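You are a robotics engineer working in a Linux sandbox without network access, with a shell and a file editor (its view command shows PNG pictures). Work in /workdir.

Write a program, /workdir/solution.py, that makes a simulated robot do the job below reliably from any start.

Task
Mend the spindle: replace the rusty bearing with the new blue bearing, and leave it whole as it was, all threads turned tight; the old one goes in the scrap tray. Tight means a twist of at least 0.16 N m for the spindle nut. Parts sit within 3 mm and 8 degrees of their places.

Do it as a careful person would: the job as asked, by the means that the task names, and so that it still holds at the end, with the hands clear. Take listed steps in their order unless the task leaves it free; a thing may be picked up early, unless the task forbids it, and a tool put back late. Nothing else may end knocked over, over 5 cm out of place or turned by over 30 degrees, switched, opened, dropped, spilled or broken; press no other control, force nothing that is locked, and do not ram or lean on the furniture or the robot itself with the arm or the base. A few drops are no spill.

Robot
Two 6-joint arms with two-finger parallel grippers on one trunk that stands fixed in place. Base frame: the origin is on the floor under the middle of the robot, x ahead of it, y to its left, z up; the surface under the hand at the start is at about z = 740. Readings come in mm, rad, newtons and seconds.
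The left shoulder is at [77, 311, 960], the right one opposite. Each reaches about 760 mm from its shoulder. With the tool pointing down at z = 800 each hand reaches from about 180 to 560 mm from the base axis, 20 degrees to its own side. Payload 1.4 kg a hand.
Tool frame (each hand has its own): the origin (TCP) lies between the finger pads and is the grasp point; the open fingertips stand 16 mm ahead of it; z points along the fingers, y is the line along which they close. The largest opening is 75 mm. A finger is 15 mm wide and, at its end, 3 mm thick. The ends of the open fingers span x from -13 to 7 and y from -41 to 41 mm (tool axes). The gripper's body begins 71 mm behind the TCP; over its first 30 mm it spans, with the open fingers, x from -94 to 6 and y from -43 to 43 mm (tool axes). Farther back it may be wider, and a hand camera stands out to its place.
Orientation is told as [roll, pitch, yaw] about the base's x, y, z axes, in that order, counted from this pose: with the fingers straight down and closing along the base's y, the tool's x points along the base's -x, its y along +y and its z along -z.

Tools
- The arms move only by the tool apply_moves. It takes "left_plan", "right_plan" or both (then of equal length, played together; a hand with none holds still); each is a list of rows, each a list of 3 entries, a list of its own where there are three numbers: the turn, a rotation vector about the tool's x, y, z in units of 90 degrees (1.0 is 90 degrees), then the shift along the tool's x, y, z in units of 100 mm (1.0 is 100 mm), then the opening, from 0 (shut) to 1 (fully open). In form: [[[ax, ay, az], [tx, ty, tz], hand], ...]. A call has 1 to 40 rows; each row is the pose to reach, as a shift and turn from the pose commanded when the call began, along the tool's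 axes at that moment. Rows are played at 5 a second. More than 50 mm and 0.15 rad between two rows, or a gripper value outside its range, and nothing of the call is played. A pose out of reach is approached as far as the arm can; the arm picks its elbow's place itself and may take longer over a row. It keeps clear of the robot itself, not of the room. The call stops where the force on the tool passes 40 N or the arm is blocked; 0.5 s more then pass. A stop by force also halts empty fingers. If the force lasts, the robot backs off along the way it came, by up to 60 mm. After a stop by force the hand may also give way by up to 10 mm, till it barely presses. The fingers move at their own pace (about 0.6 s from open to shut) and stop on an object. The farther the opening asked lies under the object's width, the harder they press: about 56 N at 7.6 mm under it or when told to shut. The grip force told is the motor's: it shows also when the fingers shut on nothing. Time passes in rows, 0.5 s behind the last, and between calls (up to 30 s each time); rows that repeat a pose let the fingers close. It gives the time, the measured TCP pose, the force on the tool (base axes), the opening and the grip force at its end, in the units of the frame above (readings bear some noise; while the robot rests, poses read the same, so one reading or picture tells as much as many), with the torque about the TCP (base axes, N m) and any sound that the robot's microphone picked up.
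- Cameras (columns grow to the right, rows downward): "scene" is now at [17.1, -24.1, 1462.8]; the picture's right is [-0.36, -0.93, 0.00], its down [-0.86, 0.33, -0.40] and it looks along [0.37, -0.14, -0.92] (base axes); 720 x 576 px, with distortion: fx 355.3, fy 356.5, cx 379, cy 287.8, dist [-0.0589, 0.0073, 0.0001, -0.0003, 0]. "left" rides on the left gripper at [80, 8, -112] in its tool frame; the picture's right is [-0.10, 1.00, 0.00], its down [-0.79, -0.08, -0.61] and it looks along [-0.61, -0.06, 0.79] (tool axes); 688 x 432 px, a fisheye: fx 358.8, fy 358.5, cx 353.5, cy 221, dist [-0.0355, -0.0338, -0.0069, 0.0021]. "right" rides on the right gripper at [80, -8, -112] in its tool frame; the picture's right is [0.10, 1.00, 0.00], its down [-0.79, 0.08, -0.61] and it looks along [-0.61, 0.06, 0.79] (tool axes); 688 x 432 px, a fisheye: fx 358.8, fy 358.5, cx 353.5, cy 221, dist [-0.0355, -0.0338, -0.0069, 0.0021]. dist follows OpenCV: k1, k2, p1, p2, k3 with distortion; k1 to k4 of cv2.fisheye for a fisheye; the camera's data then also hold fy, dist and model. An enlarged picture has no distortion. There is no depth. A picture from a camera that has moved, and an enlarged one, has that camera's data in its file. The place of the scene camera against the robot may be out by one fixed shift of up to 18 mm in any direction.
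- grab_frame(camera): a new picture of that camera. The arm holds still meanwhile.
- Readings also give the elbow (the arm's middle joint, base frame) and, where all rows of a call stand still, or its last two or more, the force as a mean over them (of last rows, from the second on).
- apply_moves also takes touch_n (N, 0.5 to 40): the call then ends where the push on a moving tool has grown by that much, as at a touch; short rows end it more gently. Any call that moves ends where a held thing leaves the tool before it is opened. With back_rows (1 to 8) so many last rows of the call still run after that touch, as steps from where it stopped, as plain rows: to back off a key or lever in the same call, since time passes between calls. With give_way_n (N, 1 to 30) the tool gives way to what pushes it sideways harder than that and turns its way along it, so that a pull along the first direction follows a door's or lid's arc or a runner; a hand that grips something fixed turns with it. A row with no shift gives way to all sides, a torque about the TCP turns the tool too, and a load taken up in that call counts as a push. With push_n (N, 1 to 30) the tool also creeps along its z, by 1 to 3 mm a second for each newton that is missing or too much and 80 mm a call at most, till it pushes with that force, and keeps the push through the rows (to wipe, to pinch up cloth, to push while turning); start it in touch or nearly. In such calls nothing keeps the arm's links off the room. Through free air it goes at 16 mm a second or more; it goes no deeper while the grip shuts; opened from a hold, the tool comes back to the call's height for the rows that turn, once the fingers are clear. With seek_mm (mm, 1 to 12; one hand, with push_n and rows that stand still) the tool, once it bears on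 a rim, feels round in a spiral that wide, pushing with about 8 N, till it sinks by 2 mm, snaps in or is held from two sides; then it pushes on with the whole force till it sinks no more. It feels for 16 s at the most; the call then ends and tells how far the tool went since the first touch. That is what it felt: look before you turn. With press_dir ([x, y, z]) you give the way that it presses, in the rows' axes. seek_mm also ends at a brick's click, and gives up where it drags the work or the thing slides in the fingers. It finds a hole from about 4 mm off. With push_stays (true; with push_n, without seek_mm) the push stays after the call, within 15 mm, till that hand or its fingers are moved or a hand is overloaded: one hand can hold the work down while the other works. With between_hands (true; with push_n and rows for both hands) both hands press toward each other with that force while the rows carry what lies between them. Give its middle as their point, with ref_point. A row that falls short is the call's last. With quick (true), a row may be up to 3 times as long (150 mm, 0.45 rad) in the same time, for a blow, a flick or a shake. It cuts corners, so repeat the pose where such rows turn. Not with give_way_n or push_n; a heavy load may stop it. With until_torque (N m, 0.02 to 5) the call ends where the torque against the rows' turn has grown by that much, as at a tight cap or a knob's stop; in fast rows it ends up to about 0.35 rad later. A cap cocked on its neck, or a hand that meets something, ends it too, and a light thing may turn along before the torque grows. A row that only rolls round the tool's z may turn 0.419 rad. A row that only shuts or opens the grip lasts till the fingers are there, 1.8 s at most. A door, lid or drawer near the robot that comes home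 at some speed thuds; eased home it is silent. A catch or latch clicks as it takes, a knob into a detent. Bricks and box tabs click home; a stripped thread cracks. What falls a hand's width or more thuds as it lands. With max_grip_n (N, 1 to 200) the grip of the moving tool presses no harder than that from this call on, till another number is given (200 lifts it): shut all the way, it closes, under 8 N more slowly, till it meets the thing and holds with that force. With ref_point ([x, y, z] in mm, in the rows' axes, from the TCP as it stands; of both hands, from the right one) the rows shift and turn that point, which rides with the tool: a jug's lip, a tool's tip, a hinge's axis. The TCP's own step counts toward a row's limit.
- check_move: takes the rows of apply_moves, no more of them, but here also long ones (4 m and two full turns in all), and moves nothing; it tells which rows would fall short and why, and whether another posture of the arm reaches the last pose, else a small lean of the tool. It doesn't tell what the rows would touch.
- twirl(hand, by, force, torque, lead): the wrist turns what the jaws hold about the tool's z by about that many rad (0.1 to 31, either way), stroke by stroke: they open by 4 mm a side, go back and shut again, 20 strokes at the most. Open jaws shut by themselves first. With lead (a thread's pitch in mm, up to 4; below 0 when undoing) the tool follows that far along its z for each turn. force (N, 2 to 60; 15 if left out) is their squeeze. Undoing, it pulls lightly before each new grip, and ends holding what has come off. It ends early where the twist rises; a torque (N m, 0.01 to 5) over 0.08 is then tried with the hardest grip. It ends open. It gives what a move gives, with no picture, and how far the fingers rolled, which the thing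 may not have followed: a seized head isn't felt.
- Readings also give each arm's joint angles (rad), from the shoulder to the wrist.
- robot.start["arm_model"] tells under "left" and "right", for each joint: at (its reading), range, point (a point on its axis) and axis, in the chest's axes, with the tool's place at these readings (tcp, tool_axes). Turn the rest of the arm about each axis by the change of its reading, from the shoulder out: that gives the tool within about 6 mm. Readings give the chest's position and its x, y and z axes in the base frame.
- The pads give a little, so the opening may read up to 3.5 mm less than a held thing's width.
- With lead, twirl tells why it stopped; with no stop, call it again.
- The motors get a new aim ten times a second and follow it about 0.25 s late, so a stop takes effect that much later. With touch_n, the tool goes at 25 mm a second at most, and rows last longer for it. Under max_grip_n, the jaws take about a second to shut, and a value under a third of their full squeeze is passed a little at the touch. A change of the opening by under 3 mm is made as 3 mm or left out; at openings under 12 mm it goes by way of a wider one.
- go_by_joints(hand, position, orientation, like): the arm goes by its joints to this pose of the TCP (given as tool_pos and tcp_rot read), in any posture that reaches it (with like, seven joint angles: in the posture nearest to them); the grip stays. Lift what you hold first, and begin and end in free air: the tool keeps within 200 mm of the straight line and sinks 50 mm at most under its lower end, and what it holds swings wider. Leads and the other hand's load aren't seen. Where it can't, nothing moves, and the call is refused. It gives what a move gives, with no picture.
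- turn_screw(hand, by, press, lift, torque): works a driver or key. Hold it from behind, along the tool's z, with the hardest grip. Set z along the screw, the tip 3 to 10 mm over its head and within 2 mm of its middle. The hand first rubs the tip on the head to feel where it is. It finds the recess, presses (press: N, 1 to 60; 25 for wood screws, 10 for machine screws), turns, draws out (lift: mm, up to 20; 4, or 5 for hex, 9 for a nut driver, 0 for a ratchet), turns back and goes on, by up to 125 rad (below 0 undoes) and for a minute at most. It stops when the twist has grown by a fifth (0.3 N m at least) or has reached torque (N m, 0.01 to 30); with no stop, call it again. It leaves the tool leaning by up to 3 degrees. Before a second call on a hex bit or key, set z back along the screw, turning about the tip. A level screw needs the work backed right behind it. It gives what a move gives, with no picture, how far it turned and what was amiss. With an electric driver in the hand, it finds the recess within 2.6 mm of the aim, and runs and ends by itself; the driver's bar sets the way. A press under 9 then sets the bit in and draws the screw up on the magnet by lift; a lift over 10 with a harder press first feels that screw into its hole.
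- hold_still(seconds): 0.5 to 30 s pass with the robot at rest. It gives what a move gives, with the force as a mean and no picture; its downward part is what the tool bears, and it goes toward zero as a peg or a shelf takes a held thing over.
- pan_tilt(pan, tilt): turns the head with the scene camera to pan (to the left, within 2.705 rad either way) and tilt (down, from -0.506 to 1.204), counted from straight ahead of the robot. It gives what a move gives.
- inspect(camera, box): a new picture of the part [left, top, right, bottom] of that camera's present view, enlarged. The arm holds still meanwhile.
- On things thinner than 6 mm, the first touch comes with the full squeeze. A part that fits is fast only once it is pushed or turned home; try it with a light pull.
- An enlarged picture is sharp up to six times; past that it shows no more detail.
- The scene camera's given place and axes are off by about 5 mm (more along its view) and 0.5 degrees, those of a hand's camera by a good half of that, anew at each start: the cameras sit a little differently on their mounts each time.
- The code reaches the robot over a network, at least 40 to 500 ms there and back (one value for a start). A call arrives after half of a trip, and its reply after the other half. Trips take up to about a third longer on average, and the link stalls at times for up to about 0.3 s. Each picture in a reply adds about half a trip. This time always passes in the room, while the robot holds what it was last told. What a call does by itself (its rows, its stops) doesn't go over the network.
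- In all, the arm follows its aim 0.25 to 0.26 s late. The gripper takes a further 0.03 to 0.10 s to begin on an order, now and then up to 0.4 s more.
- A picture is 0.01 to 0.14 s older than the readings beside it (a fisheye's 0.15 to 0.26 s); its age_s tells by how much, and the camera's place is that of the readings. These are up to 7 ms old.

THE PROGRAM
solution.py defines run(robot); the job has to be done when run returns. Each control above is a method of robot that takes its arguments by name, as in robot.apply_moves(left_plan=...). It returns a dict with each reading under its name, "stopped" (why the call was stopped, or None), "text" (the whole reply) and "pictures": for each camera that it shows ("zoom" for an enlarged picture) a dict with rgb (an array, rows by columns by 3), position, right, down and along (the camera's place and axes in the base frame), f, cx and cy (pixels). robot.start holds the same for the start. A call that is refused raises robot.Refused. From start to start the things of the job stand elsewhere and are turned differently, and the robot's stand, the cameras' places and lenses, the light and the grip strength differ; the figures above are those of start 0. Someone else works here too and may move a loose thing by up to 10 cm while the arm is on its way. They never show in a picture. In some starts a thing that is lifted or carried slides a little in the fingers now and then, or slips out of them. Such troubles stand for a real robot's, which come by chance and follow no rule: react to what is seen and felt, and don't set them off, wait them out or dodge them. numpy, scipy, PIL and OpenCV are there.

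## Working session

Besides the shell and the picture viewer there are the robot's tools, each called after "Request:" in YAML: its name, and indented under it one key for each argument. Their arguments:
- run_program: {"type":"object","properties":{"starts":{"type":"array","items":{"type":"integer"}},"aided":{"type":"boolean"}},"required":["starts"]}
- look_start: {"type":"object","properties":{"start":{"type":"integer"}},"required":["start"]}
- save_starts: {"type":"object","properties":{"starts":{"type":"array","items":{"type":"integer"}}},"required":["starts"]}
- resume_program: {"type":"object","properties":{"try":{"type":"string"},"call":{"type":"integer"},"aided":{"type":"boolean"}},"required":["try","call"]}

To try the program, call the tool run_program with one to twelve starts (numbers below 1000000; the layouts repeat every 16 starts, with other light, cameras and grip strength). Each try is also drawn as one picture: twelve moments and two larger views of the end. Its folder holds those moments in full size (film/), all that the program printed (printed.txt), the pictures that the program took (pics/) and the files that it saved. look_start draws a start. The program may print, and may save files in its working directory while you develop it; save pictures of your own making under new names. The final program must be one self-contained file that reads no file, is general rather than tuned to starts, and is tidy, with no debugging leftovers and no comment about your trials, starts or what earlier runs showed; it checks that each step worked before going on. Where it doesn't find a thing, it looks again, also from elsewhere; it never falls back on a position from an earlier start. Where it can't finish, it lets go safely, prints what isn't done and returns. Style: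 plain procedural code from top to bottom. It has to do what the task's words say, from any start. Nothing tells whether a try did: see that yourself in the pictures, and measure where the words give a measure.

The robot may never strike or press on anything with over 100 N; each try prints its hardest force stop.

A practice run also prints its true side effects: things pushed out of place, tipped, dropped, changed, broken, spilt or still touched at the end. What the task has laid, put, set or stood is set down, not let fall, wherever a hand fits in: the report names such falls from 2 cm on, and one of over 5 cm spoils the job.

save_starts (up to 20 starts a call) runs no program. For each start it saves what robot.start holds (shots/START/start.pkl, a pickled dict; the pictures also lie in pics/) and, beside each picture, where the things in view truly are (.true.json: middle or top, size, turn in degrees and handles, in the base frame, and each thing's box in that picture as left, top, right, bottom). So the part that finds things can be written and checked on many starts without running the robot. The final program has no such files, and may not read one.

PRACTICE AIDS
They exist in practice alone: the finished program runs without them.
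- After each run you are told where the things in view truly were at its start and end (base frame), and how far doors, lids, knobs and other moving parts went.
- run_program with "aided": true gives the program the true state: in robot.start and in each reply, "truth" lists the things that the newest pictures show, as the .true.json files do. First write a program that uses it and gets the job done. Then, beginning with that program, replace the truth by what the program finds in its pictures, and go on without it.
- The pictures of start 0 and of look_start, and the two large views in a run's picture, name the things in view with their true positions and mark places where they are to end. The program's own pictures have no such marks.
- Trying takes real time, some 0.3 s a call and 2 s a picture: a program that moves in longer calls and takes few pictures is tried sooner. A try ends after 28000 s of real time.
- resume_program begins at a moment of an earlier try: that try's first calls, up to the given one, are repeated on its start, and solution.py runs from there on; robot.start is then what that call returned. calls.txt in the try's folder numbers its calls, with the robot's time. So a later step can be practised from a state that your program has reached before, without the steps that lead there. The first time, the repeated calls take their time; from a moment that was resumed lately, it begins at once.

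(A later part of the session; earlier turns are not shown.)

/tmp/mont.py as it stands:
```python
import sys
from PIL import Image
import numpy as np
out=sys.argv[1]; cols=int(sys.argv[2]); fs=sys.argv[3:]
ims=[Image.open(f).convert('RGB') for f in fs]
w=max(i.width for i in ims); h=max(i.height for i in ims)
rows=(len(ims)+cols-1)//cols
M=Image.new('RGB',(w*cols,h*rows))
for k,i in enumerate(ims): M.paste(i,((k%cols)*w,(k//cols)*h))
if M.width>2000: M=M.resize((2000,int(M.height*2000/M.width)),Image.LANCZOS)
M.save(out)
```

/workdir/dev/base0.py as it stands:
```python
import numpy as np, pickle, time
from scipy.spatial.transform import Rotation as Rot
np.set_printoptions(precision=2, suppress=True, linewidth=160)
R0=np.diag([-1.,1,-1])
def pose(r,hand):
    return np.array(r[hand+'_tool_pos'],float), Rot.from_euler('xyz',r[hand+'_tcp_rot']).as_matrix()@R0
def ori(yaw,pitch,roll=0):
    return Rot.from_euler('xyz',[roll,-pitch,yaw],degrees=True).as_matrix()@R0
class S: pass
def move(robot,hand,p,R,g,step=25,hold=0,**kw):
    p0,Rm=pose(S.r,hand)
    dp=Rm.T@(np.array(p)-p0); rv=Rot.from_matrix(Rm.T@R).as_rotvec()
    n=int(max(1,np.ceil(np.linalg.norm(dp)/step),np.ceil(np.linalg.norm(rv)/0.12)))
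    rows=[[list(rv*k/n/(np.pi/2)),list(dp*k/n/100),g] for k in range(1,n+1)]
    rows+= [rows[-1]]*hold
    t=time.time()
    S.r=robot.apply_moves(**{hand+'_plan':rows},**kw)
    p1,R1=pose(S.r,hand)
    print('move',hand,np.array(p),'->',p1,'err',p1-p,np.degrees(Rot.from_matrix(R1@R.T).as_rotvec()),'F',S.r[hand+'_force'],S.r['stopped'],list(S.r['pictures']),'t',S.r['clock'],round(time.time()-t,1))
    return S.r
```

View /tmp/a.png

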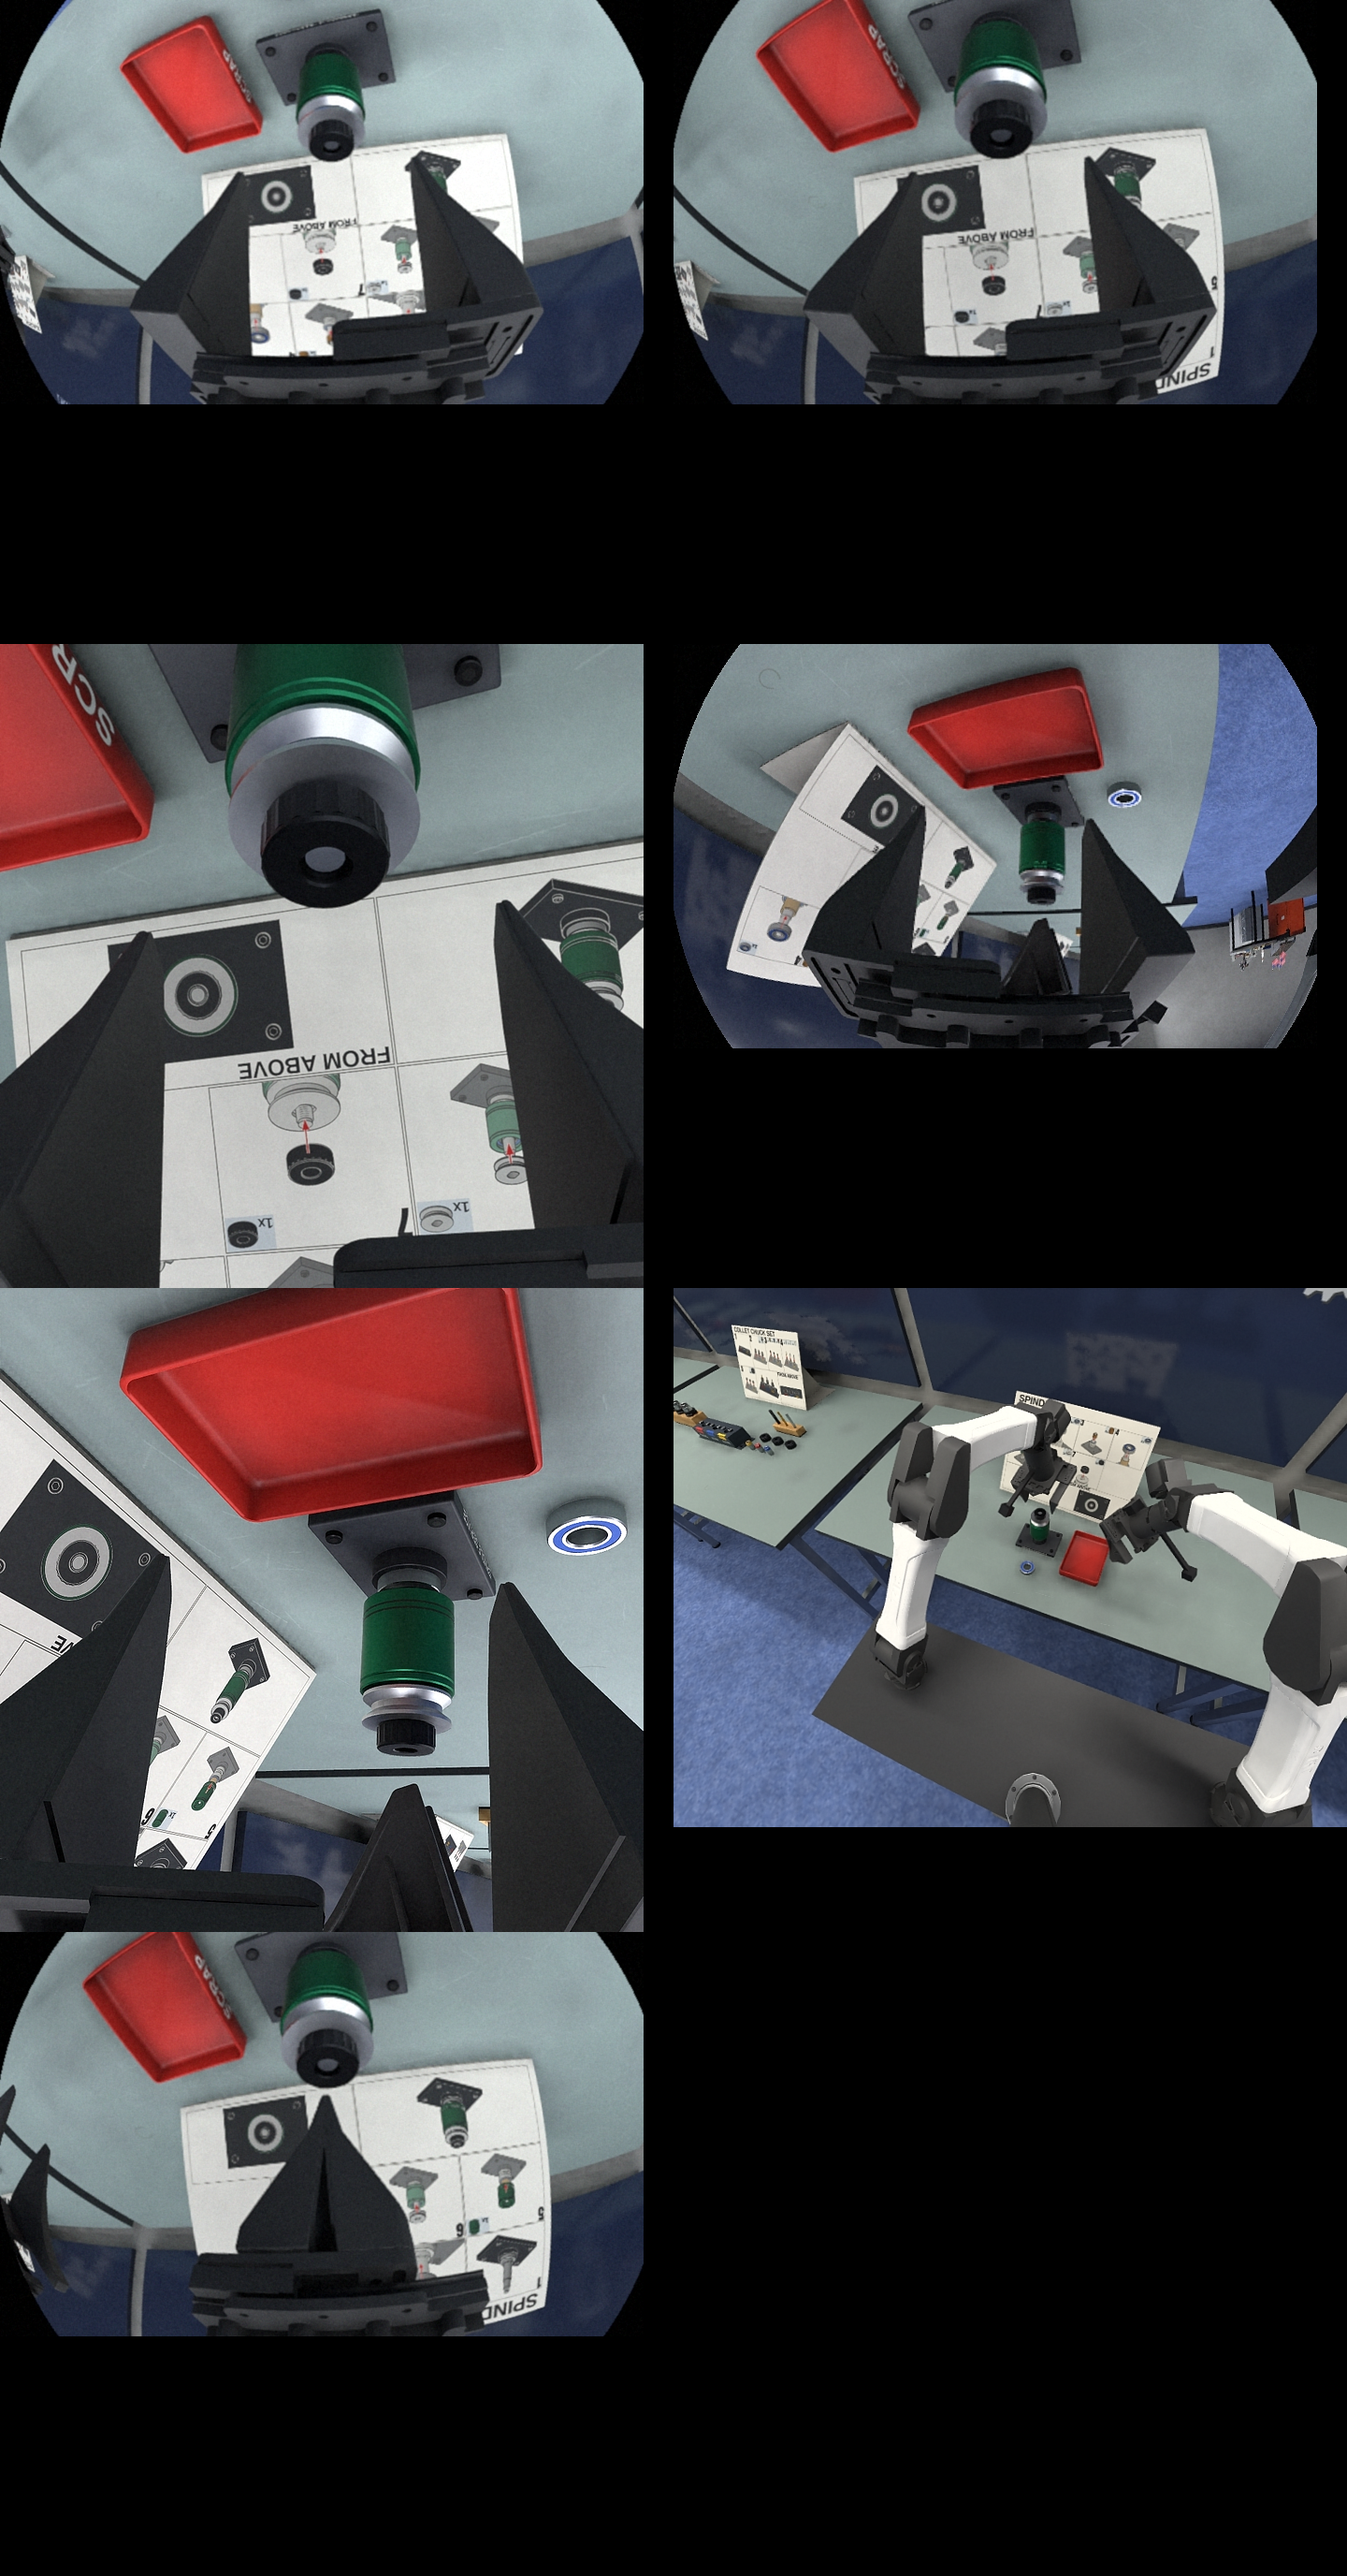

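```bash
cd /workdir/dev; cat > cam.py <<'E'
import numpy as np, json, cv2
from PIL import Image
from scipy.spatial.transform import Rotation as Rot
np.set_printoptions(precision=2, suppress=True, linewidth=160)
def load(path):
    path=path.replace('.png','').replace('.json','')
    p=json.load(open(path+'.json'))
    for k in ('position','right','down','along','dist'):
        if k in p: p[k]=np.array(p[k],float)
    p['rgb']=np.array(Image.open(path+'.png').convert('RGB'))
    return p
def axes(p):
    R=np.array([p['right'],p['down'],p['along']]).T
    u,_,v=np.linalg.svd(R); return u@v
def pix(p,X):
    x,y,z=X[...,0],X[...,1],X[...,2]
    m=p.get('model')
    if m=='fisheye':
        r=np.hypot(x,y)+1e-12; t=np.arctan2(r,z); k=p['dist']; t2=t*t
        s=t*(1+t2*(k[0]+t2*(k[1]+t2*(k[2]+t2*k[3]))))/r
        a,b=x*s,y*s
    else:
        a,b=x/z,y/z
        if m=='radial':
            k=p['dist']; r2=a*a+b*b; s=1+r2*(k[0]+r2*(k[1]+r2*k[4]))
            a,b=a*s+2*k[2]*a*b+k[3]*(r2+2*a*a), b*s+k[2]*(r2+2*b*b)+2*k[3]*a*b
    return np.stack([p['f']*a+p['cx'],p.get('fy',p['f'])*b+p['cy']],-1)
def project(p,P):
    return pix(p,(np.asarray(P,float)-p['position'])@axes(p))
def circle(c,r,n=90):
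    a=np.linspace(0,2*np.pi,n)
    return np.array(c,float)+np.stack([r*np.cos(a),r*np.sin(a),0*a],-1)
def draw(img,uv,col=(255,0,0),s=1):
    cv2.polylines(img,[np.round(((uv+0.5)*s-0.5)*16).astype(np.int32)],False,col,1,cv2.LINE_AA,4)
E
cat > /tmp/t.py <<'E'
import sys; sys.path.insert(0,'/workdir/dev')
from cam import *
out=[]
for f in ['008_zoom','011_zoom']:
    p=load('/workdir/runs/003_start2/pics/'+f); im=p['rgb'].copy(); print({k:v for k,v in p.items() if k!='rgb'})
    for z,r in [(868,16),(854,16),(853,25),(835,27),(780,27)]:
        draw(im,project(p,circle([530,200,z],r)))
    draw(im,project(p,circle([427,198,752],21)))
    out.append(im)
Image.fromarray(np.hstack(out)).save('/tmp/a.png')
E
python3 /tmp/t.py
```

```text
{'position': array([413. , 231.1, 987.8]), 'right': array([0.3 , 0.95, 0.04]), 'down': array([ 0.5 , -0.19,  0.84]), 'along': array([ 0.81, -0.24, -0.54]), 'f': 715.2, 'cx': 353.3, 'cy': 384.3, 'age_s': 0.243}
{'position': array([ 407.9, -137.9,  948.2]), 'right': array([-0.89,  0.44, -0.05]), 'down': array([0.09, 0.3 , 0.95]), 'along': array([ 0.44,  0.85, -0.31]), 'f': 715.2, 'cx': 353.3, 'cy': 384.3, 'age_s': 0.175}
```

View /tmp/a.png

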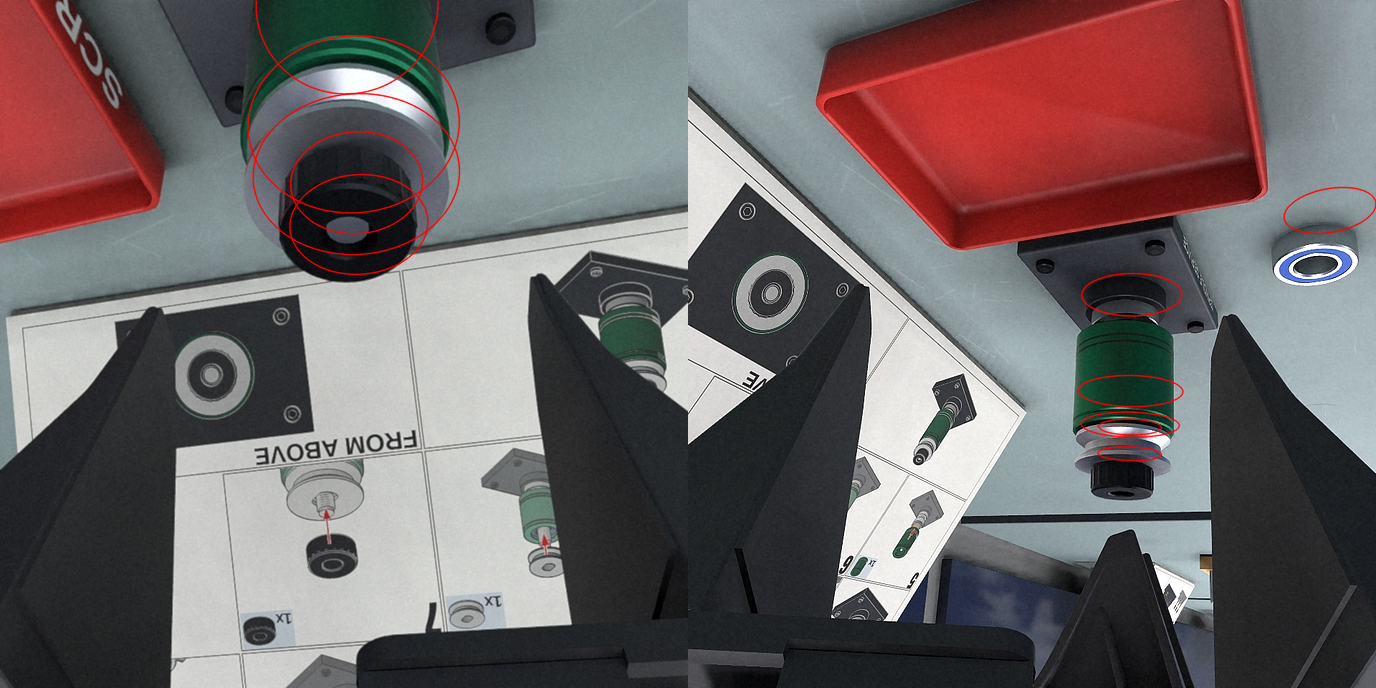

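```bash
cd /workdir/dev; cat > /tmp/t.py <<'E'
import sys; sys.path.insert(0,'/workdir/dev')
from cam import *
p=load('/workdir/runs/002_start4/pics/006_zoom')
def bp(u,v,z):
    d=axes(p)@np.array([(u-p['cx'])/p['f'],(v-p['cy'])/p['f'],1]); return p['position']+d*(z-p['position'][2])/d[2]
o=bp(340,121+12,868); print('nut',o)
for u,v in [(199,249),(539,275),(519,472),(163,445)]: print(bp(u,v,752)-o)
for u,v in [(227,269),(502,291),(486,435),(201,411)]: print(bp(u,v,757)-o)
E
python3 /tmp/t.py
cat base0.py - > ../solution.py <<'E'
def run(robot):
    S.r=robot.start
    sp=np.array([430,150,861.])
    b=np.degrees(np.arctan2(sp[1]-300,sp[0]-60))
    for d,yaw,pit in [([-40,10,60],b,10),([-10,0,45],b,0),([-70,20,0],b,25),([-20,-50,40],50,15),([-20,50,40],-70,15)]:
        r=move(robot,'left',sp+d+[0,0,50],ori(yaw,pit),1)
        r=move(robot,'left',sp+d,ori(yaw,pit),1,hold=2)
        r=robot.grab_frame(camera='left')
        r=robot.inspect(camera='left',box=[220,0,480,260])
        r=move(robot,'left',sp+d+[0,0,70],ori(yaw,pit),1)
    r=move(robot,'left',[300,330,950],ori(0,0),1)
    r=move(robot,'right',[380,-150,900],ori(40,20),1)
    r=move(robot,'right',[400,30,810],ori(70,55),1)
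    r=robot.grab_frame(camera='right')
    r=robot.inspect(camera='right',box=[220,20,480,280])
E
```

```text
nut [541.98 104.56 868.  ]
[  39.37   62.05 -116.  ]
[  40.15  -60.76 -116.  ]
[ -44.14  -61.56 -116.  ]
[ -45.56   60.96 -116.  ]
[  27.7    49.62 -111.  ]
[  27.94  -48.63 -111.  ]
[ -33.54  -49.18 -111.  ]
[ -33.63   49.2  -111.  ]
```

Request:
run_program:
  starts: [8]
  aided: true

```text
start 8: the program ran to its end; ended at 37 s after 30 calls; force stops 0; side effects: none; picture: runs/004_start8/film.png
truly, at the start (base frame, mm): blue bearing middle [319.0, 76.0, 746.0], turned 3.0 degrees; spindle housing middle [430.0, 150.0, 807.0], turned -90.0 degrees; belt pulley middle [430.0, 150.0, 841.0], turned -90.0 degrees; spindle nut middle [430.0, 150.0, 861.0], turned -90.0 degrees; scrap tray top [477.0, -2.0, 744.0], turned 113.0 degrees; scrap tray middle [477.0, -2.0, 753.0], turned 113.0 degrees
truly, at the end (base frame, mm): blue bearing middle [319.0, 76.0, 746.0], turned 3.0 degrees; spindle housing middle [430.0, 150.0, 807.0], turned -90.0 degrees; belt pulley middle [430.0, 150.0, 841.0], turned -90.0 degrees; spindle nut middle [430.0, 150.0, 861.0], turned -90.0 degrees; scrap tray top [477.0, -2.0, 744.0], turned 113.0 degrees; scrap tray middle [477.0, -2.0, 753.0], turned 113.0 degrees; spindle leaflet middle [721.0, 216.0, 873.0], turned -92.0 degrees
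move left [390. 160. 971.] -> [386.9 163.5 971.8] err [-3.1  3.5  0.8] [0.08 0.5  0.56] F [-4.4, 2.2, -2.2] None [] t 1.9 0.9
move left [390. 160. 921.] -> [395.1 156.3 925.6] err [ 5.1 -3.7  4.6] [-0.57 -1.1  -0.07] F [1.4, 0.0, 2.2] None [] t 3.5 0.8
move left [390. 160. 991.] -> [389.8 158.4 983.9] err [-0.2 -1.6 -7.1] [ 0.23  0.56 -0.22] F [0.5, 0.6, -0.5] None [] t 5.5 0.6
move left [420. 150. 956.] -> [418.8 147.9 958.6] err [-1.2 -2.1  2.6] [ 0.04 -0.2  -0.16] F [-8.3, 2.8, -3.4] None [] t 6.6 0.8
move left [420. 150. 906.] -> [419.8 150.4 907.1] err [-0.2  0.4  1.1] [0.26 0.02 0.07] F [0.9, -1.5, 2.1] None [] t 8.3 0.8
move left [420. 150. 976.] -> [420.1 151.4 976.3] err [0.1 1.4 0.3] [-0.1  -0.7   0.07] F [-8.9, 3.8, -3.9] None [] t 10.2 0.6
move left [360. 170. 911.] -> [363.7 172.2 908.2] err [ 3.7  2.2 -2.8] [ 0.44  1.64 -0.31] F [6.1, -1.9, 1.0] None [] t 11.7 0.7
move left [360. 170. 861.] -> [362.1 167.1 868.3] err [ 2.1 -2.9  7.3] [-1.01 -1.24 -0.33] F [-0.1, -0.7, 1.9] None [] t 13.2 0.9
move left [360. 170. 931.] -> [354.2 170.9 916.7] err [ -5.8   0.9 -14.3] [0.86 1.15 0.12] F [-0.2, 0.6, -3.2] None [] t 15.1 0.7
move left [410. 100. 951.] -> [410.6 102.8 961.6] err [ 0.6  2.8 10.6] [-0.4  -0.68 -0.02] F [-7.5, 5.1, -4.5] None [] t 17.9 1.3
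move left [410. 100. 901.] -> [411.6  99.1 907.6] err [ 1.6 -0.9  6.6] [-0.24 -0.31  0.32] F [0.3, -0.5, 1.3] None [] t 19.7 0.9
move left [410. 100. 971.] -> [410.1  99.3 962.5] err [ 0.1 -0.7 -8.5] [0.06 0.32 0.09] F [-4.3, 2.3, -2.5] None [] t 21.5 0.6
move left [410. 200. 951.] -> [411.4 197.6 948.9] err [ 1.4 -2.4 -2.1] [ 0.6  -0.02 -0.01] F [-0.3, -0.8, -1.0] None [] t 25.8 1.7
move left [410. 200. 901.] -> [406.4 202.1 904.4] err [-3.6  2.1  3.4] [ 0.41 -0.15  0.17] F [2.4, -0.6, 1.2] None [] t 27.3 0.9
move left [410. 200. 971.] -> [409.  201.1 964.1] err [-1.   1.1 -6.9] [ 0.51  0.9  -0.07] F [-5.0, 0.3, -4.4] None [] t 29.1 0.6
move left [300 330 950] -> [307.  327.8 951.8] err [ 7.  -2.2  1.8] [-1.5  -1.08 -0.99] F [4.0, 0.9, 1.4] None [] t 32.0 1.2
move right [ 380 -150  900] -> [ 378.9 -148.2  902.7] err [-1.1  1.8  2.7] [-0.29 -0.24 -0.14] F [1.6, 1.3, 2.0] None [] t 34.3 1.3
move right [400  30 810] -> [402.3  25.7 811.3] err [ 2.3 -4.3  1.3] [ 0.    0.49 -0.42] F [-3.8, -2.6, 2.7] None [] t 36.8 1.2
```

```bash
cd /workdir; python3 /tmp/mont.py /tmp/a.png 3 runs/004_start8/pics/*zoom.png; ls runs/004_start8/pics/*zoom.png
```

```text
runs/004_start8/pics/004_zoom.png
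runs/004_start8/pics/010_zoom.png
runs/004_start8/pics/016_zoom.png
runs/004_start8/pics/022_zoom.png
runs/004_start8/pics/028_zoom.png
runs/004_start8/pics/035_zoom.png
```

View /tmp/a.png

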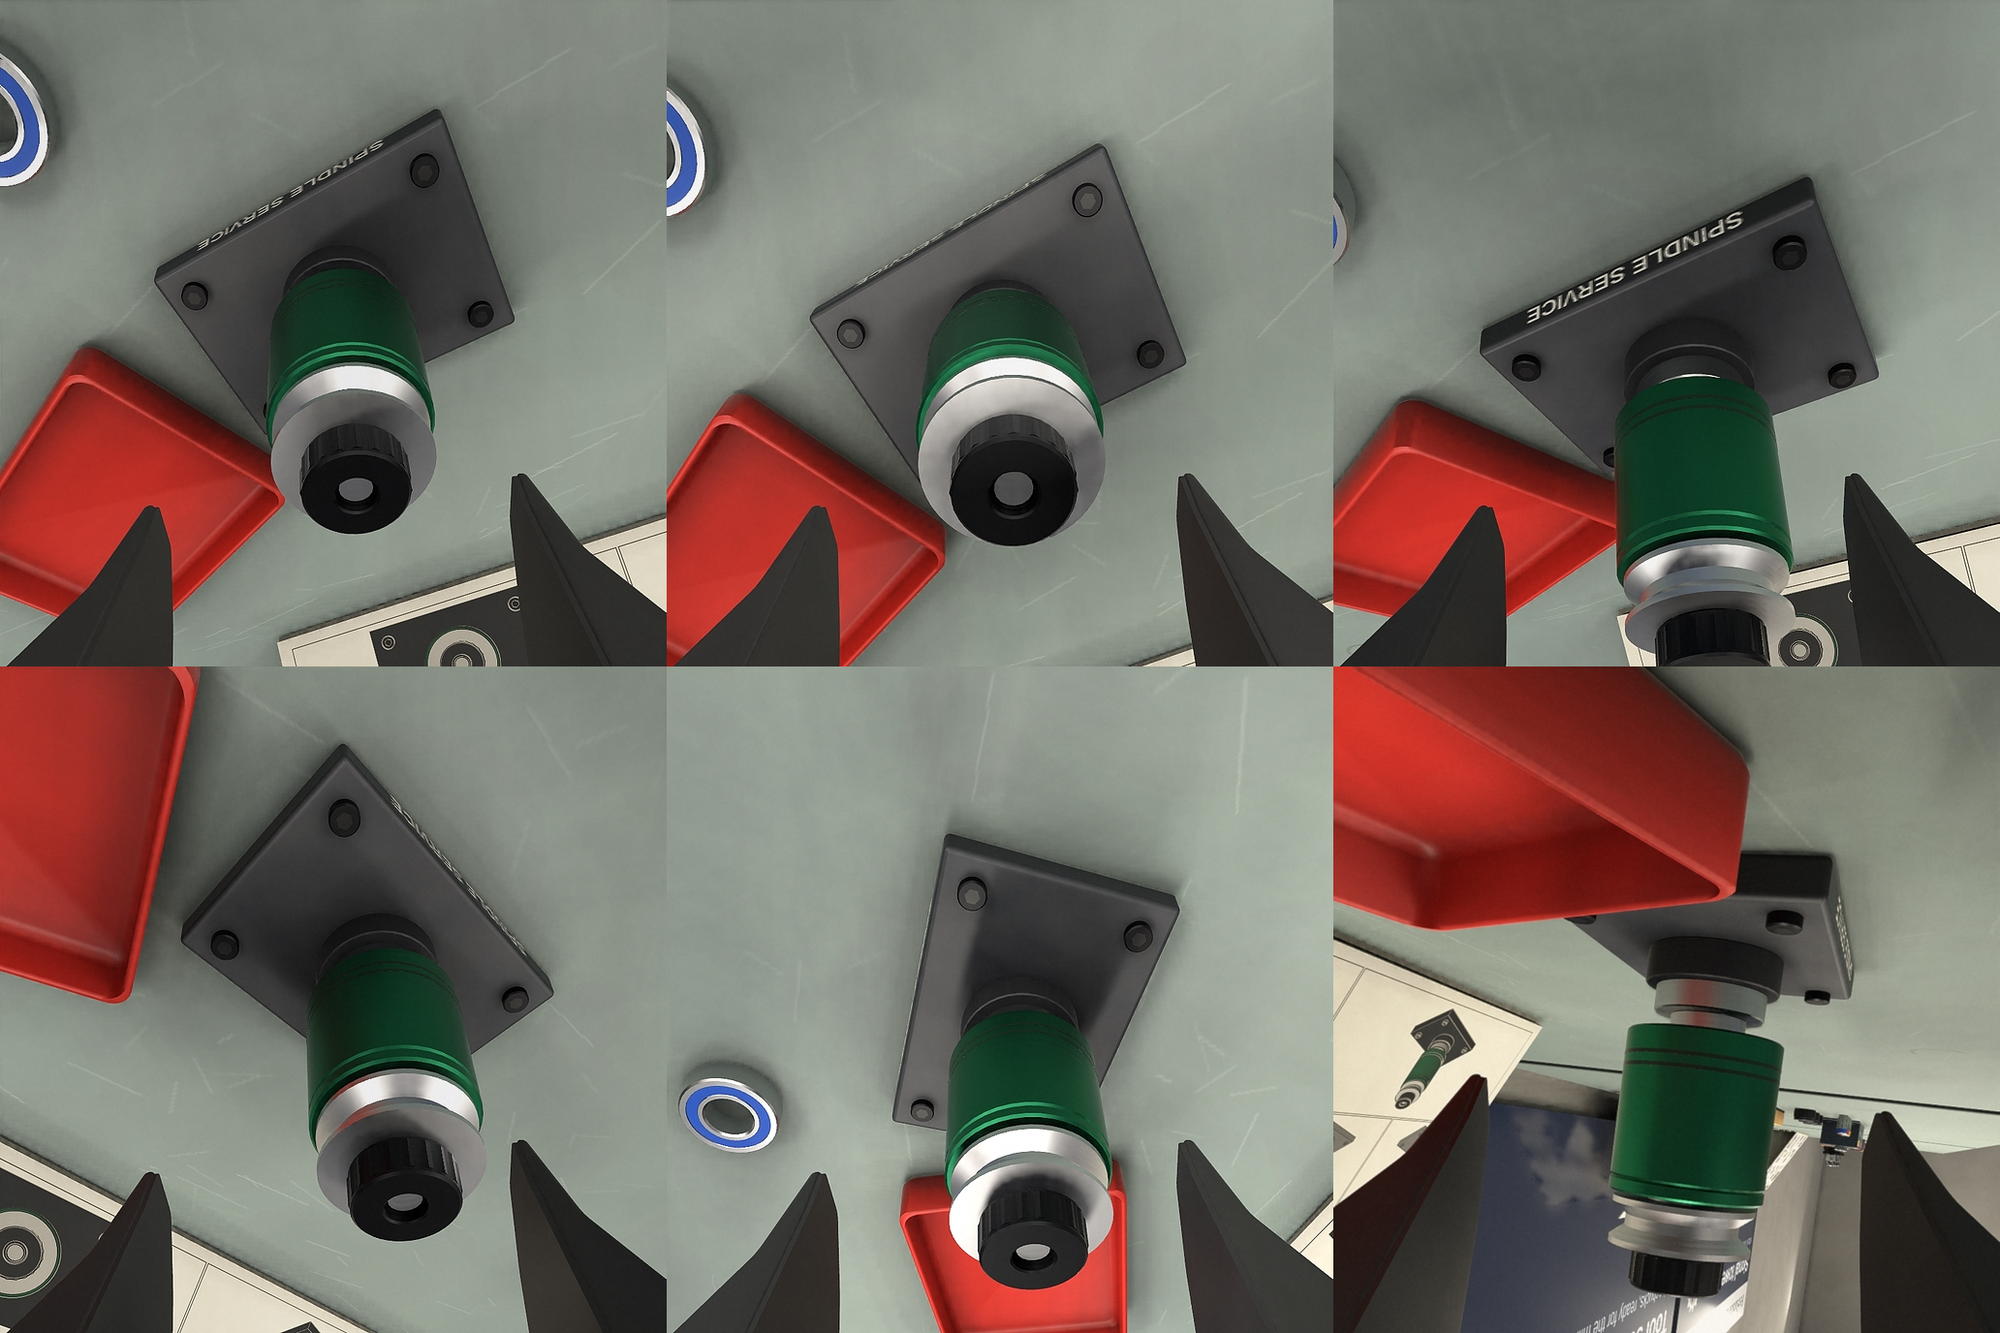

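```bash
cd /workdir/dev; cat > vis.py <<'E'
import numpy as np, cv2
from scipy.spatial.transform import Rotation as Rot
from scipy.spatial import ConvexHull

# ---------------------------------------------------------------- poses and cameras

def rigid(rotation=None, shift=(0, 0, 0)):
    pose = np.eye(4)
    if rotation is not None:
        pose[:3, :3] = rotation
    pose[:3, 3] = shift
    return pose


def apply(pose, points):
    return np.asarray(points, float) @ pose[:3, :3].T + pose[:3, 3]


def turn(vector):
    return Rot.from_rotvec(vector).as_matrix()


def about(pivot, vector, shift=(0, 0, 0)):
    """The motion that turns about a pivot and then shifts."""
    rotation = turn(vector)
    return rigid(rotation, np.asarray(pivot, float) - rotation @ pivot + shift)


def camera_pose(picture):
    u, _, v = np.linalg.svd(np.array([picture['right'], picture['down'], picture['along']]).T)
    return rigid(u @ v, picture['position'])


def pixels(picture, points):
    """Where points given in the camera's axes show in its picture."""
    x, y, z = points[..., 0], points[..., 1], points[..., 2]
    k = picture.get('dist')
    if picture.get('model') == 'fisheye':
        radius = np.hypot(x, y) + 1e-9
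        angle = np.arctan2(radius, z)
        a2 = angle ** 2
        scale = angle * (1 + a2 * (k[0] + a2 * (k[1] + a2 * (k[2] + a2 * k[3])))) / radius
    else:
        scale = 1 / np.maximum(z, 1.0)
        if picture.get('model') == 'radial':
            r2 = (x * x + y * y) * scale ** 2
            scale = scale * (1 + r2 * (k[0] + r2 * k[1]))
    return np.stack([picture['f'] * x * scale + picture['cx'],
                     picture.get('fy', picture['f']) * y * scale + picture['cy']], -1)


# ---------------------------------------------------------------- shapes

def shape(faces=(), rings=(), lines=(), hulls=()):
    """Turned faces (x, y, r0, z0, r1, z1), ring edges (x, y, r, z), straight edges and convex blocks."""
    return {'faces': list(faces), 'rings': list(rings), 'lines': list(lines), 'hulls': list(hulls)}


def lathe(profile, rings, x=0.0, y=0.0, z=0.0):
    faces = [(x, y, a[0], a[1] + z, b[0], b[1] + z) for a, b in zip(profile, profile[1:])]
    return shape(faces, [(x, y, r, h + z) for r, h in rings])


def joined(*shapes):
    return {key: [item for one in shapes for item in one[key]] for key in shapes[0]}


def hidden(points, eye, body):
    """Which points the body hides from the eye, all in the body's axes."""
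    ray = eye - points
    near = 0.6 / np.linalg.norm(ray, axis=1)[:, None]
    hit = np.zeros(len(points), bool)
    with np.errstate(divide='ignore', invalid='ignore'):
        if body['faces']:
            x, y, r0, z0, r1, z1 = np.array(body['faces'], float).T
            px, py, pz = points[:, :1] - x, points[:, 1:2] - y, points[:, 2:] - z0
            dx, dy, dz = ray[:, :1], ray[:, 1:2], ray[:, 2:]
            flat = z0 == z1
            t = -pz / dz
            r = np.hypot(px + t * dx, py + t * dy)
            hit |= (flat & (t > near) & (t < 1) & ((r - r0) * (r - r1) < 0)).any(1)
            slope = np.where(flat, 0, (r1 - r0) / (z1 - z0))
            r, dr = r0 + slope * pz, slope * dz
            a, b, c = dx * dx + dy * dy - dr * dr, px * dx + py * dy - r * dr, px * px + py * py - r * r
            root = np.sqrt(b * b - a * c - 1e-3 * np.abs(a))
            for t in ((-b - root) / a, (-b + root) / a):
                along = (pz + t * dz) / (z1 - z0)
                hit |= (~flat & (t > near) & (t < 1) & (along > 0) & (along < 1)).any(1)
        for planes in body['hulls']:
            rate = ray @ planes[:, :3].T
            t = -(points @ planes[:, :3].T + planes[:, 3]) / rate
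            enter = np.maximum(np.where(rate < 0, t, -np.inf).max(1), near[:, 0])
            hit |= enter < np.minimum(np.where(rate >= 0, t, np.inf).min(1), 1)
    return hit


def edge_points(body, eye, spacing):
    """Points on the body's edges and outlines, with the edges' directions."""
    points, tangents = [], []
    for x, y, r, z in body['rings']:
        angle = np.linspace(0, 2 * np.pi, max(12, int(2 * np.pi * r / spacing)), endpoint=False)
        cos, sin = np.cos(angle), np.sin(angle)
        points.append(np.stack([x + r * cos, y + r * sin, z + 0 * cos], 1))
        tangents.append(np.stack([-sin, cos, 0 * cos], 1))
    lines = list(body['lines'])
    for x, y, r0, z0, r1, z1 in body['faces']:
        away = np.hypot(eye[0] - x, eye[1] - y)
        if r0 == r1 and z1 - z0 > 3 and away > r0:
            for side in (-1, 1):
                angle = np.arctan2(eye[1] - y, eye[0] - x) + side * np.arccos(r0 / away)
                u, v = x + r0 * np.cos(angle), y + r0 * np.sin(angle)
                lines.append(((u, v, z0), (u, v, z1)))
    for a, b in np.array(lines, float):
        length = np.linalg.norm(b - a)
        count = max(2, int(length / spacing))
        points.append(a + (np.arange(count)[:, None] + 0.5) / count * (b - a))
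        tangents.append(np.tile((b - a) / length, (count, 1)))
    return np.vstack(points), np.vstack(tangents)


def visible_edges(picture, body, pose, screens, spacing):
    """The body's edge points that show, in the camera's axes, with their pixels and the normals there."""
    eye = np.linalg.inv(pose)[:3, 3]
    points, tangents = edge_points(body, eye, spacing)
    keep = ~hidden(points, eye, body)
    points, tangents = apply(pose, points[keep]), tangents[keep] @ pose[:3, :3].T
    uv = pixels(picture, points)
    height, width = picture['rgb'].shape[:2]
    keep = (uv > 3).all(1) & (uv < (width - 4, height - 4)).all(1) & (points[:, 2] > 10)
    for screen, place in screens:
        back = np.linalg.inv(place)
        keep &= ~hidden(apply(back, points), back[:3, 3], screen)
    points, tangents, uv = points[keep], tangents[keep], uv[keep]
    along = pixels(picture, points + 0.1 * tangents) - uv
    along /= np.linalg.norm(along, axis=1)[:, None] + 1e-12
    return points, uv, along[:, ::-1] * (1, -1)


def gradients(picture, blur):
    """The colour gradient's tensor (xx, xy, yy) at every pixel."""
    store = picture.setdefault('gradients', {})
    if blur not in store:
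        image = cv2.GaussianBlur(picture['rgb'].astype(np.float32), (0, 0), blur)
        image = np.log(image + 0.3 * image.mean())
        gx, gy = (cv2.Sobel(image, cv2.CV_32F, *d, scale=blur / 8) for d in ((1, 0), (0, 1)))
        store[blur] = np.dstack([(gx * gx).mean(2), (gx * gy).mean(2), (gy * gy).mean(2)])
    return store[blur]


def edge_strength(picture, blur, uv, normals):
    """How sharply the picture changes across, and not along, each edge at the pixels uv (points by trials)."""
    uv = uv.astype(np.float32)
    xx, xy, yy = np.moveaxis(cv2.remap(gradients(picture, blur), uv[..., 0], uv[..., 1], cv2.INTER_LINEAR), -1, 0)
    nx, ny = normals[:, :1], normals[:, 1:]
    across = xx * nx * nx + 2 * xy * nx * ny + yy * ny * ny
    return np.sqrt(np.maximum(across - 3 * (xx + yy - across), 0))


def search(picture, body, pose, screens, reach):
    """The best shifts of the body's outline within so many pixels, as poses."""
    scale = picture['f'] / np.linalg.norm(pose[:3, 3])
    points, uv, normals = visible_edges(picture, body, pose, screens, 14 / scale)
    if len(points) < 12:
        return []
    step = max(2, reach / 40)
    steps = np.arange(-reach, reach + 1, step)
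    grid = np.stack(np.meshgrid(steps, steps), -1).reshape(-1, 2)
    strength = edge_strength(picture, 2.5, uv[:, None] + grid, normals)
    score = (strength / (strength + 0.03)).mean(0).reshape(len(steps), -1).astype(np.float32)
    peaks = np.flatnonzero(score >= cv2.dilate(score, np.ones((5, 5))))
    middle = points.mean(0)
    poses = []
    for shift in grid[peaks[np.argsort(-score.ravel()[peaks])[:4]]]:
        poses.append(rigid(shift=np.append(shift * middle[2] / picture['f'], 0)) @ pose)
    return poses


def refine(picture, body, pose, prior, pivot, axes, spread, screens, windows=(14, 9, 6, 4, 3, 2, 2)):
    """Draws the body's edges onto the picture's.  The pose may leave the prior by a turn about the pivot and a shift,
    both along the given axes, with the given spread.  Gives the pose and the share of edge points that were found."""
    scale = picture['f'] / np.linalg.norm(pose[:3, 3])
    share = 0.0
    for window in windows:
        points, uv, normals = visible_edges(picture, body, pose, screens, 7 / scale)
        if len(points) < 12:
            return pose, 0.0
        offsets = np.arange(-2 * window, 2 * window + 0.1, max(0.5, window / 8))
        blur = 2.5 if window > 6 else 1.2
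        strength = edge_strength(picture, blur, uv[:, None] + offsets[:, None] * normals[:, None], normals)
        left, middle, right = strength[:, :-2], strength[:, 1:-1], strength[:, 2:]
        peak = (middle > left) & (middle >= right)
        found = offsets[1:-1] + (offsets[1] - offsets[0]) * np.where(
            peak, 0.5 * (right - left) / np.maximum(2 * middle - left - right, 1e-9), 0)
        worth = peak * middle ** 2 / (middle ** 2 + 0.025 ** 2)
        motion = pose @ np.linalg.inv(prior)
        centre = apply(motion, pivot)
        state = np.concatenate([Rot.from_matrix(motion[:3, :3]).as_rotvec() @ axes, (centre - pivot) @ axes])
        moves = [np.cross(a, points - centre) for a in axes.T] + [a + 0 * points for a in axes.T]
        slope = np.stack([((pixels(picture, points + 1e-4 * m) - uv) * normals).sum(1) * 1e4 for m in moves], 1)
        change = np.zeros(6)
        rows = np.arange(len(points))
        for _ in range(6):
            miss = found - (slope @ change)[:, None]
            fit = worth / (1 + (miss / (0.6 * window)) ** 2) ** 2
            best = fit.argmax(1)
            weight = fit[rows, best] / (1.5 * window) ** 2
            change = np.linalg.solve(slope.T @ (weight[:, None] * slope) + np.diag(spread ** -2.0),
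                                     slope.T @ (weight * found[rows, best]) - state / spread ** 2)
        pose = about(centre, axes @ change[:3], axes @ change[3:]) @ pose
        share = float((worth * np.exp(-(miss / 2.0) ** 2)).max(1).mean())
    return pose, share


def fit(picture, body, prior, pivot, axes, spread, screens=(), reach=0):
    starts = [prior] + (search(picture, body, prior, screens, reach) if reach else [])
    return max((refine(picture, body, start, prior, pivot, axes, spread, screens) for start in starts),
               key=lambda result: result[1])
E
cat > dbg.py <<'E'
import json
from PIL import Image
from vis import *
np.set_printoptions(precision=2, suppress=True, linewidth=160)
def load(path):
    path=path.replace('.png','').replace('.json','')
    p=json.load(open(path+'.json'))
    for k in ('position','right','down','along','dist'):
        if k in p: p[k]=np.array(p[k],float)
    p['rgb']=np.array(Image.open(path+'.png').convert('RGB'))
    return p
def overlay(p,items,screens=(),gain=1.0,s=1):
    im=np.clip(255*(p['rgb']/255.)**gain,0,255).astype(np.uint8)
    if s!=1: im=cv2.resize(im,None,fx=s,fy=s,interpolation=cv2.INTER_CUBIC)
    for body,pose in items:
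        scale=p['f']/np.linalg.norm(pose[:3,3])
        _,uv,_=visible_edges(p,body,pose,screens,7/scale)
        for u in uv: cv2.circle(im,tuple(np.round(((u+.5)*s-.5)*16).astype(int)),14,(255,255,0),-1,cv2.LINE_AA,4)
    return im
def mont(ims,cols,path='/tmp/a.png',maxw=1500):
    h=max(i.shape[0] for i in ims); w=max(i.shape[1] for i in ims)
    rows=(len(ims)+cols-1)//cols
    M=np.zeros((h*rows,w*cols,3),np.uint8)
    for k,i in enumerate(ims): M[(k//cols)*h:(k//cols)*h+i.shape[0],(k%cols)*w:(k%cols)*w+i.shape[1]]=i
    if M.shape[1]>maxw: M=cv2.resize(M,None,fx=maxw/M.shape[1],fy=maxw/M.shape[1],interpolation=cv2.INTER_AREA)
    Image.fromarray(M).save(path)
def rv(T): return np.degrees(Rot.from_matrix(T[:3,:3]).as_rotvec())
E
cat > /tmp/t.py <<'E'
import sys,glob,time; sys.path.insert(0,'/workdir/dev')
from dbg import *
def box(a,b,h):
    c=[(-a,-b),(a,-b),(a,b),(-a,b)]
    lines=[((*c[i],z),(*c[i-1],z)) for i in range(4) for z in (0,h)]+[((*q,0),(*q,h)) for q in c]
    return shape(lines=lines,hulls=[ConvexHull([(x,y,z) for x,y in c for z in (0,h)]).equations])
def cyl(r,z0,z1,x=0,y=0): return lathe([(0,z0),(r,z0),(r,z1),(0,z1)],[(r,z0),(r,z1)],x,y)
M=joined(box(42,60,12),*[cyl(5,12,16,x,y) for x in(-30,30) for y in (-48,48)],cyl(22,12,24),cyl(18,24,34),cyl(13,34,42),cyl(27,40,95),cyl(25,97,98),cyl(25,112,113),cyl(16,114,128),shape(rings=[(0,0,6,128)]))
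ims=[]
for f in sorted(glob.glob('/workdir/runs/004_start8/pics/*zoom.png')):
    p=load(f); C=camera_pose(p); Ci=np.linalg.inv(C)
    prior=Ci@rigid(shift=[430,150,740]); t=time.time()
    pivot=np.array([-16.,-5,138])
    pose,sh=fit(p,M,prior,pivot,Ci[:3,:3],np.array([.07,.07,.07,8,8,8]),reach=100)
    E=rigid(shift=[430,150,740])@np.linalg.inv(pose)@Ci
    tcp=apply(C,pivot)
    print(f[-12:],round(sh,2),rv(E),apply(E,tcp)-tcp,round(time.time()-t,2))
    ims.append(overlay(p,[(M,pose)],gain=.7))
mont([ims[i] for i in (0,2,4,5)],2)
E
python3 /tmp/t.py
```

```text
004_zoom.png 0.73 [1.93 0.62 0.75] [-5.03  6.83  4.89] 0.59
010_zoom.png 0.74 [2.   0.49 0.11] [-4.33  4.35  5.85] 0.52
016_zoom.png 0.58 [1.5  0.02 0.96] [-6.24  7.72 -0.32] 0.56
022_zoom.png 0.69 [2.02 0.29 0.62] [-5.57 -1.09  5.08] 0.49
028_zoom.png 0.69 [2.11 0.5  0.53] [-2.53  7.84  5.23] 0.5
035_zoom.png 0.53 [ 1.46 -4.25  1.39] [-2.05  3.15  8.06] 0.62
```

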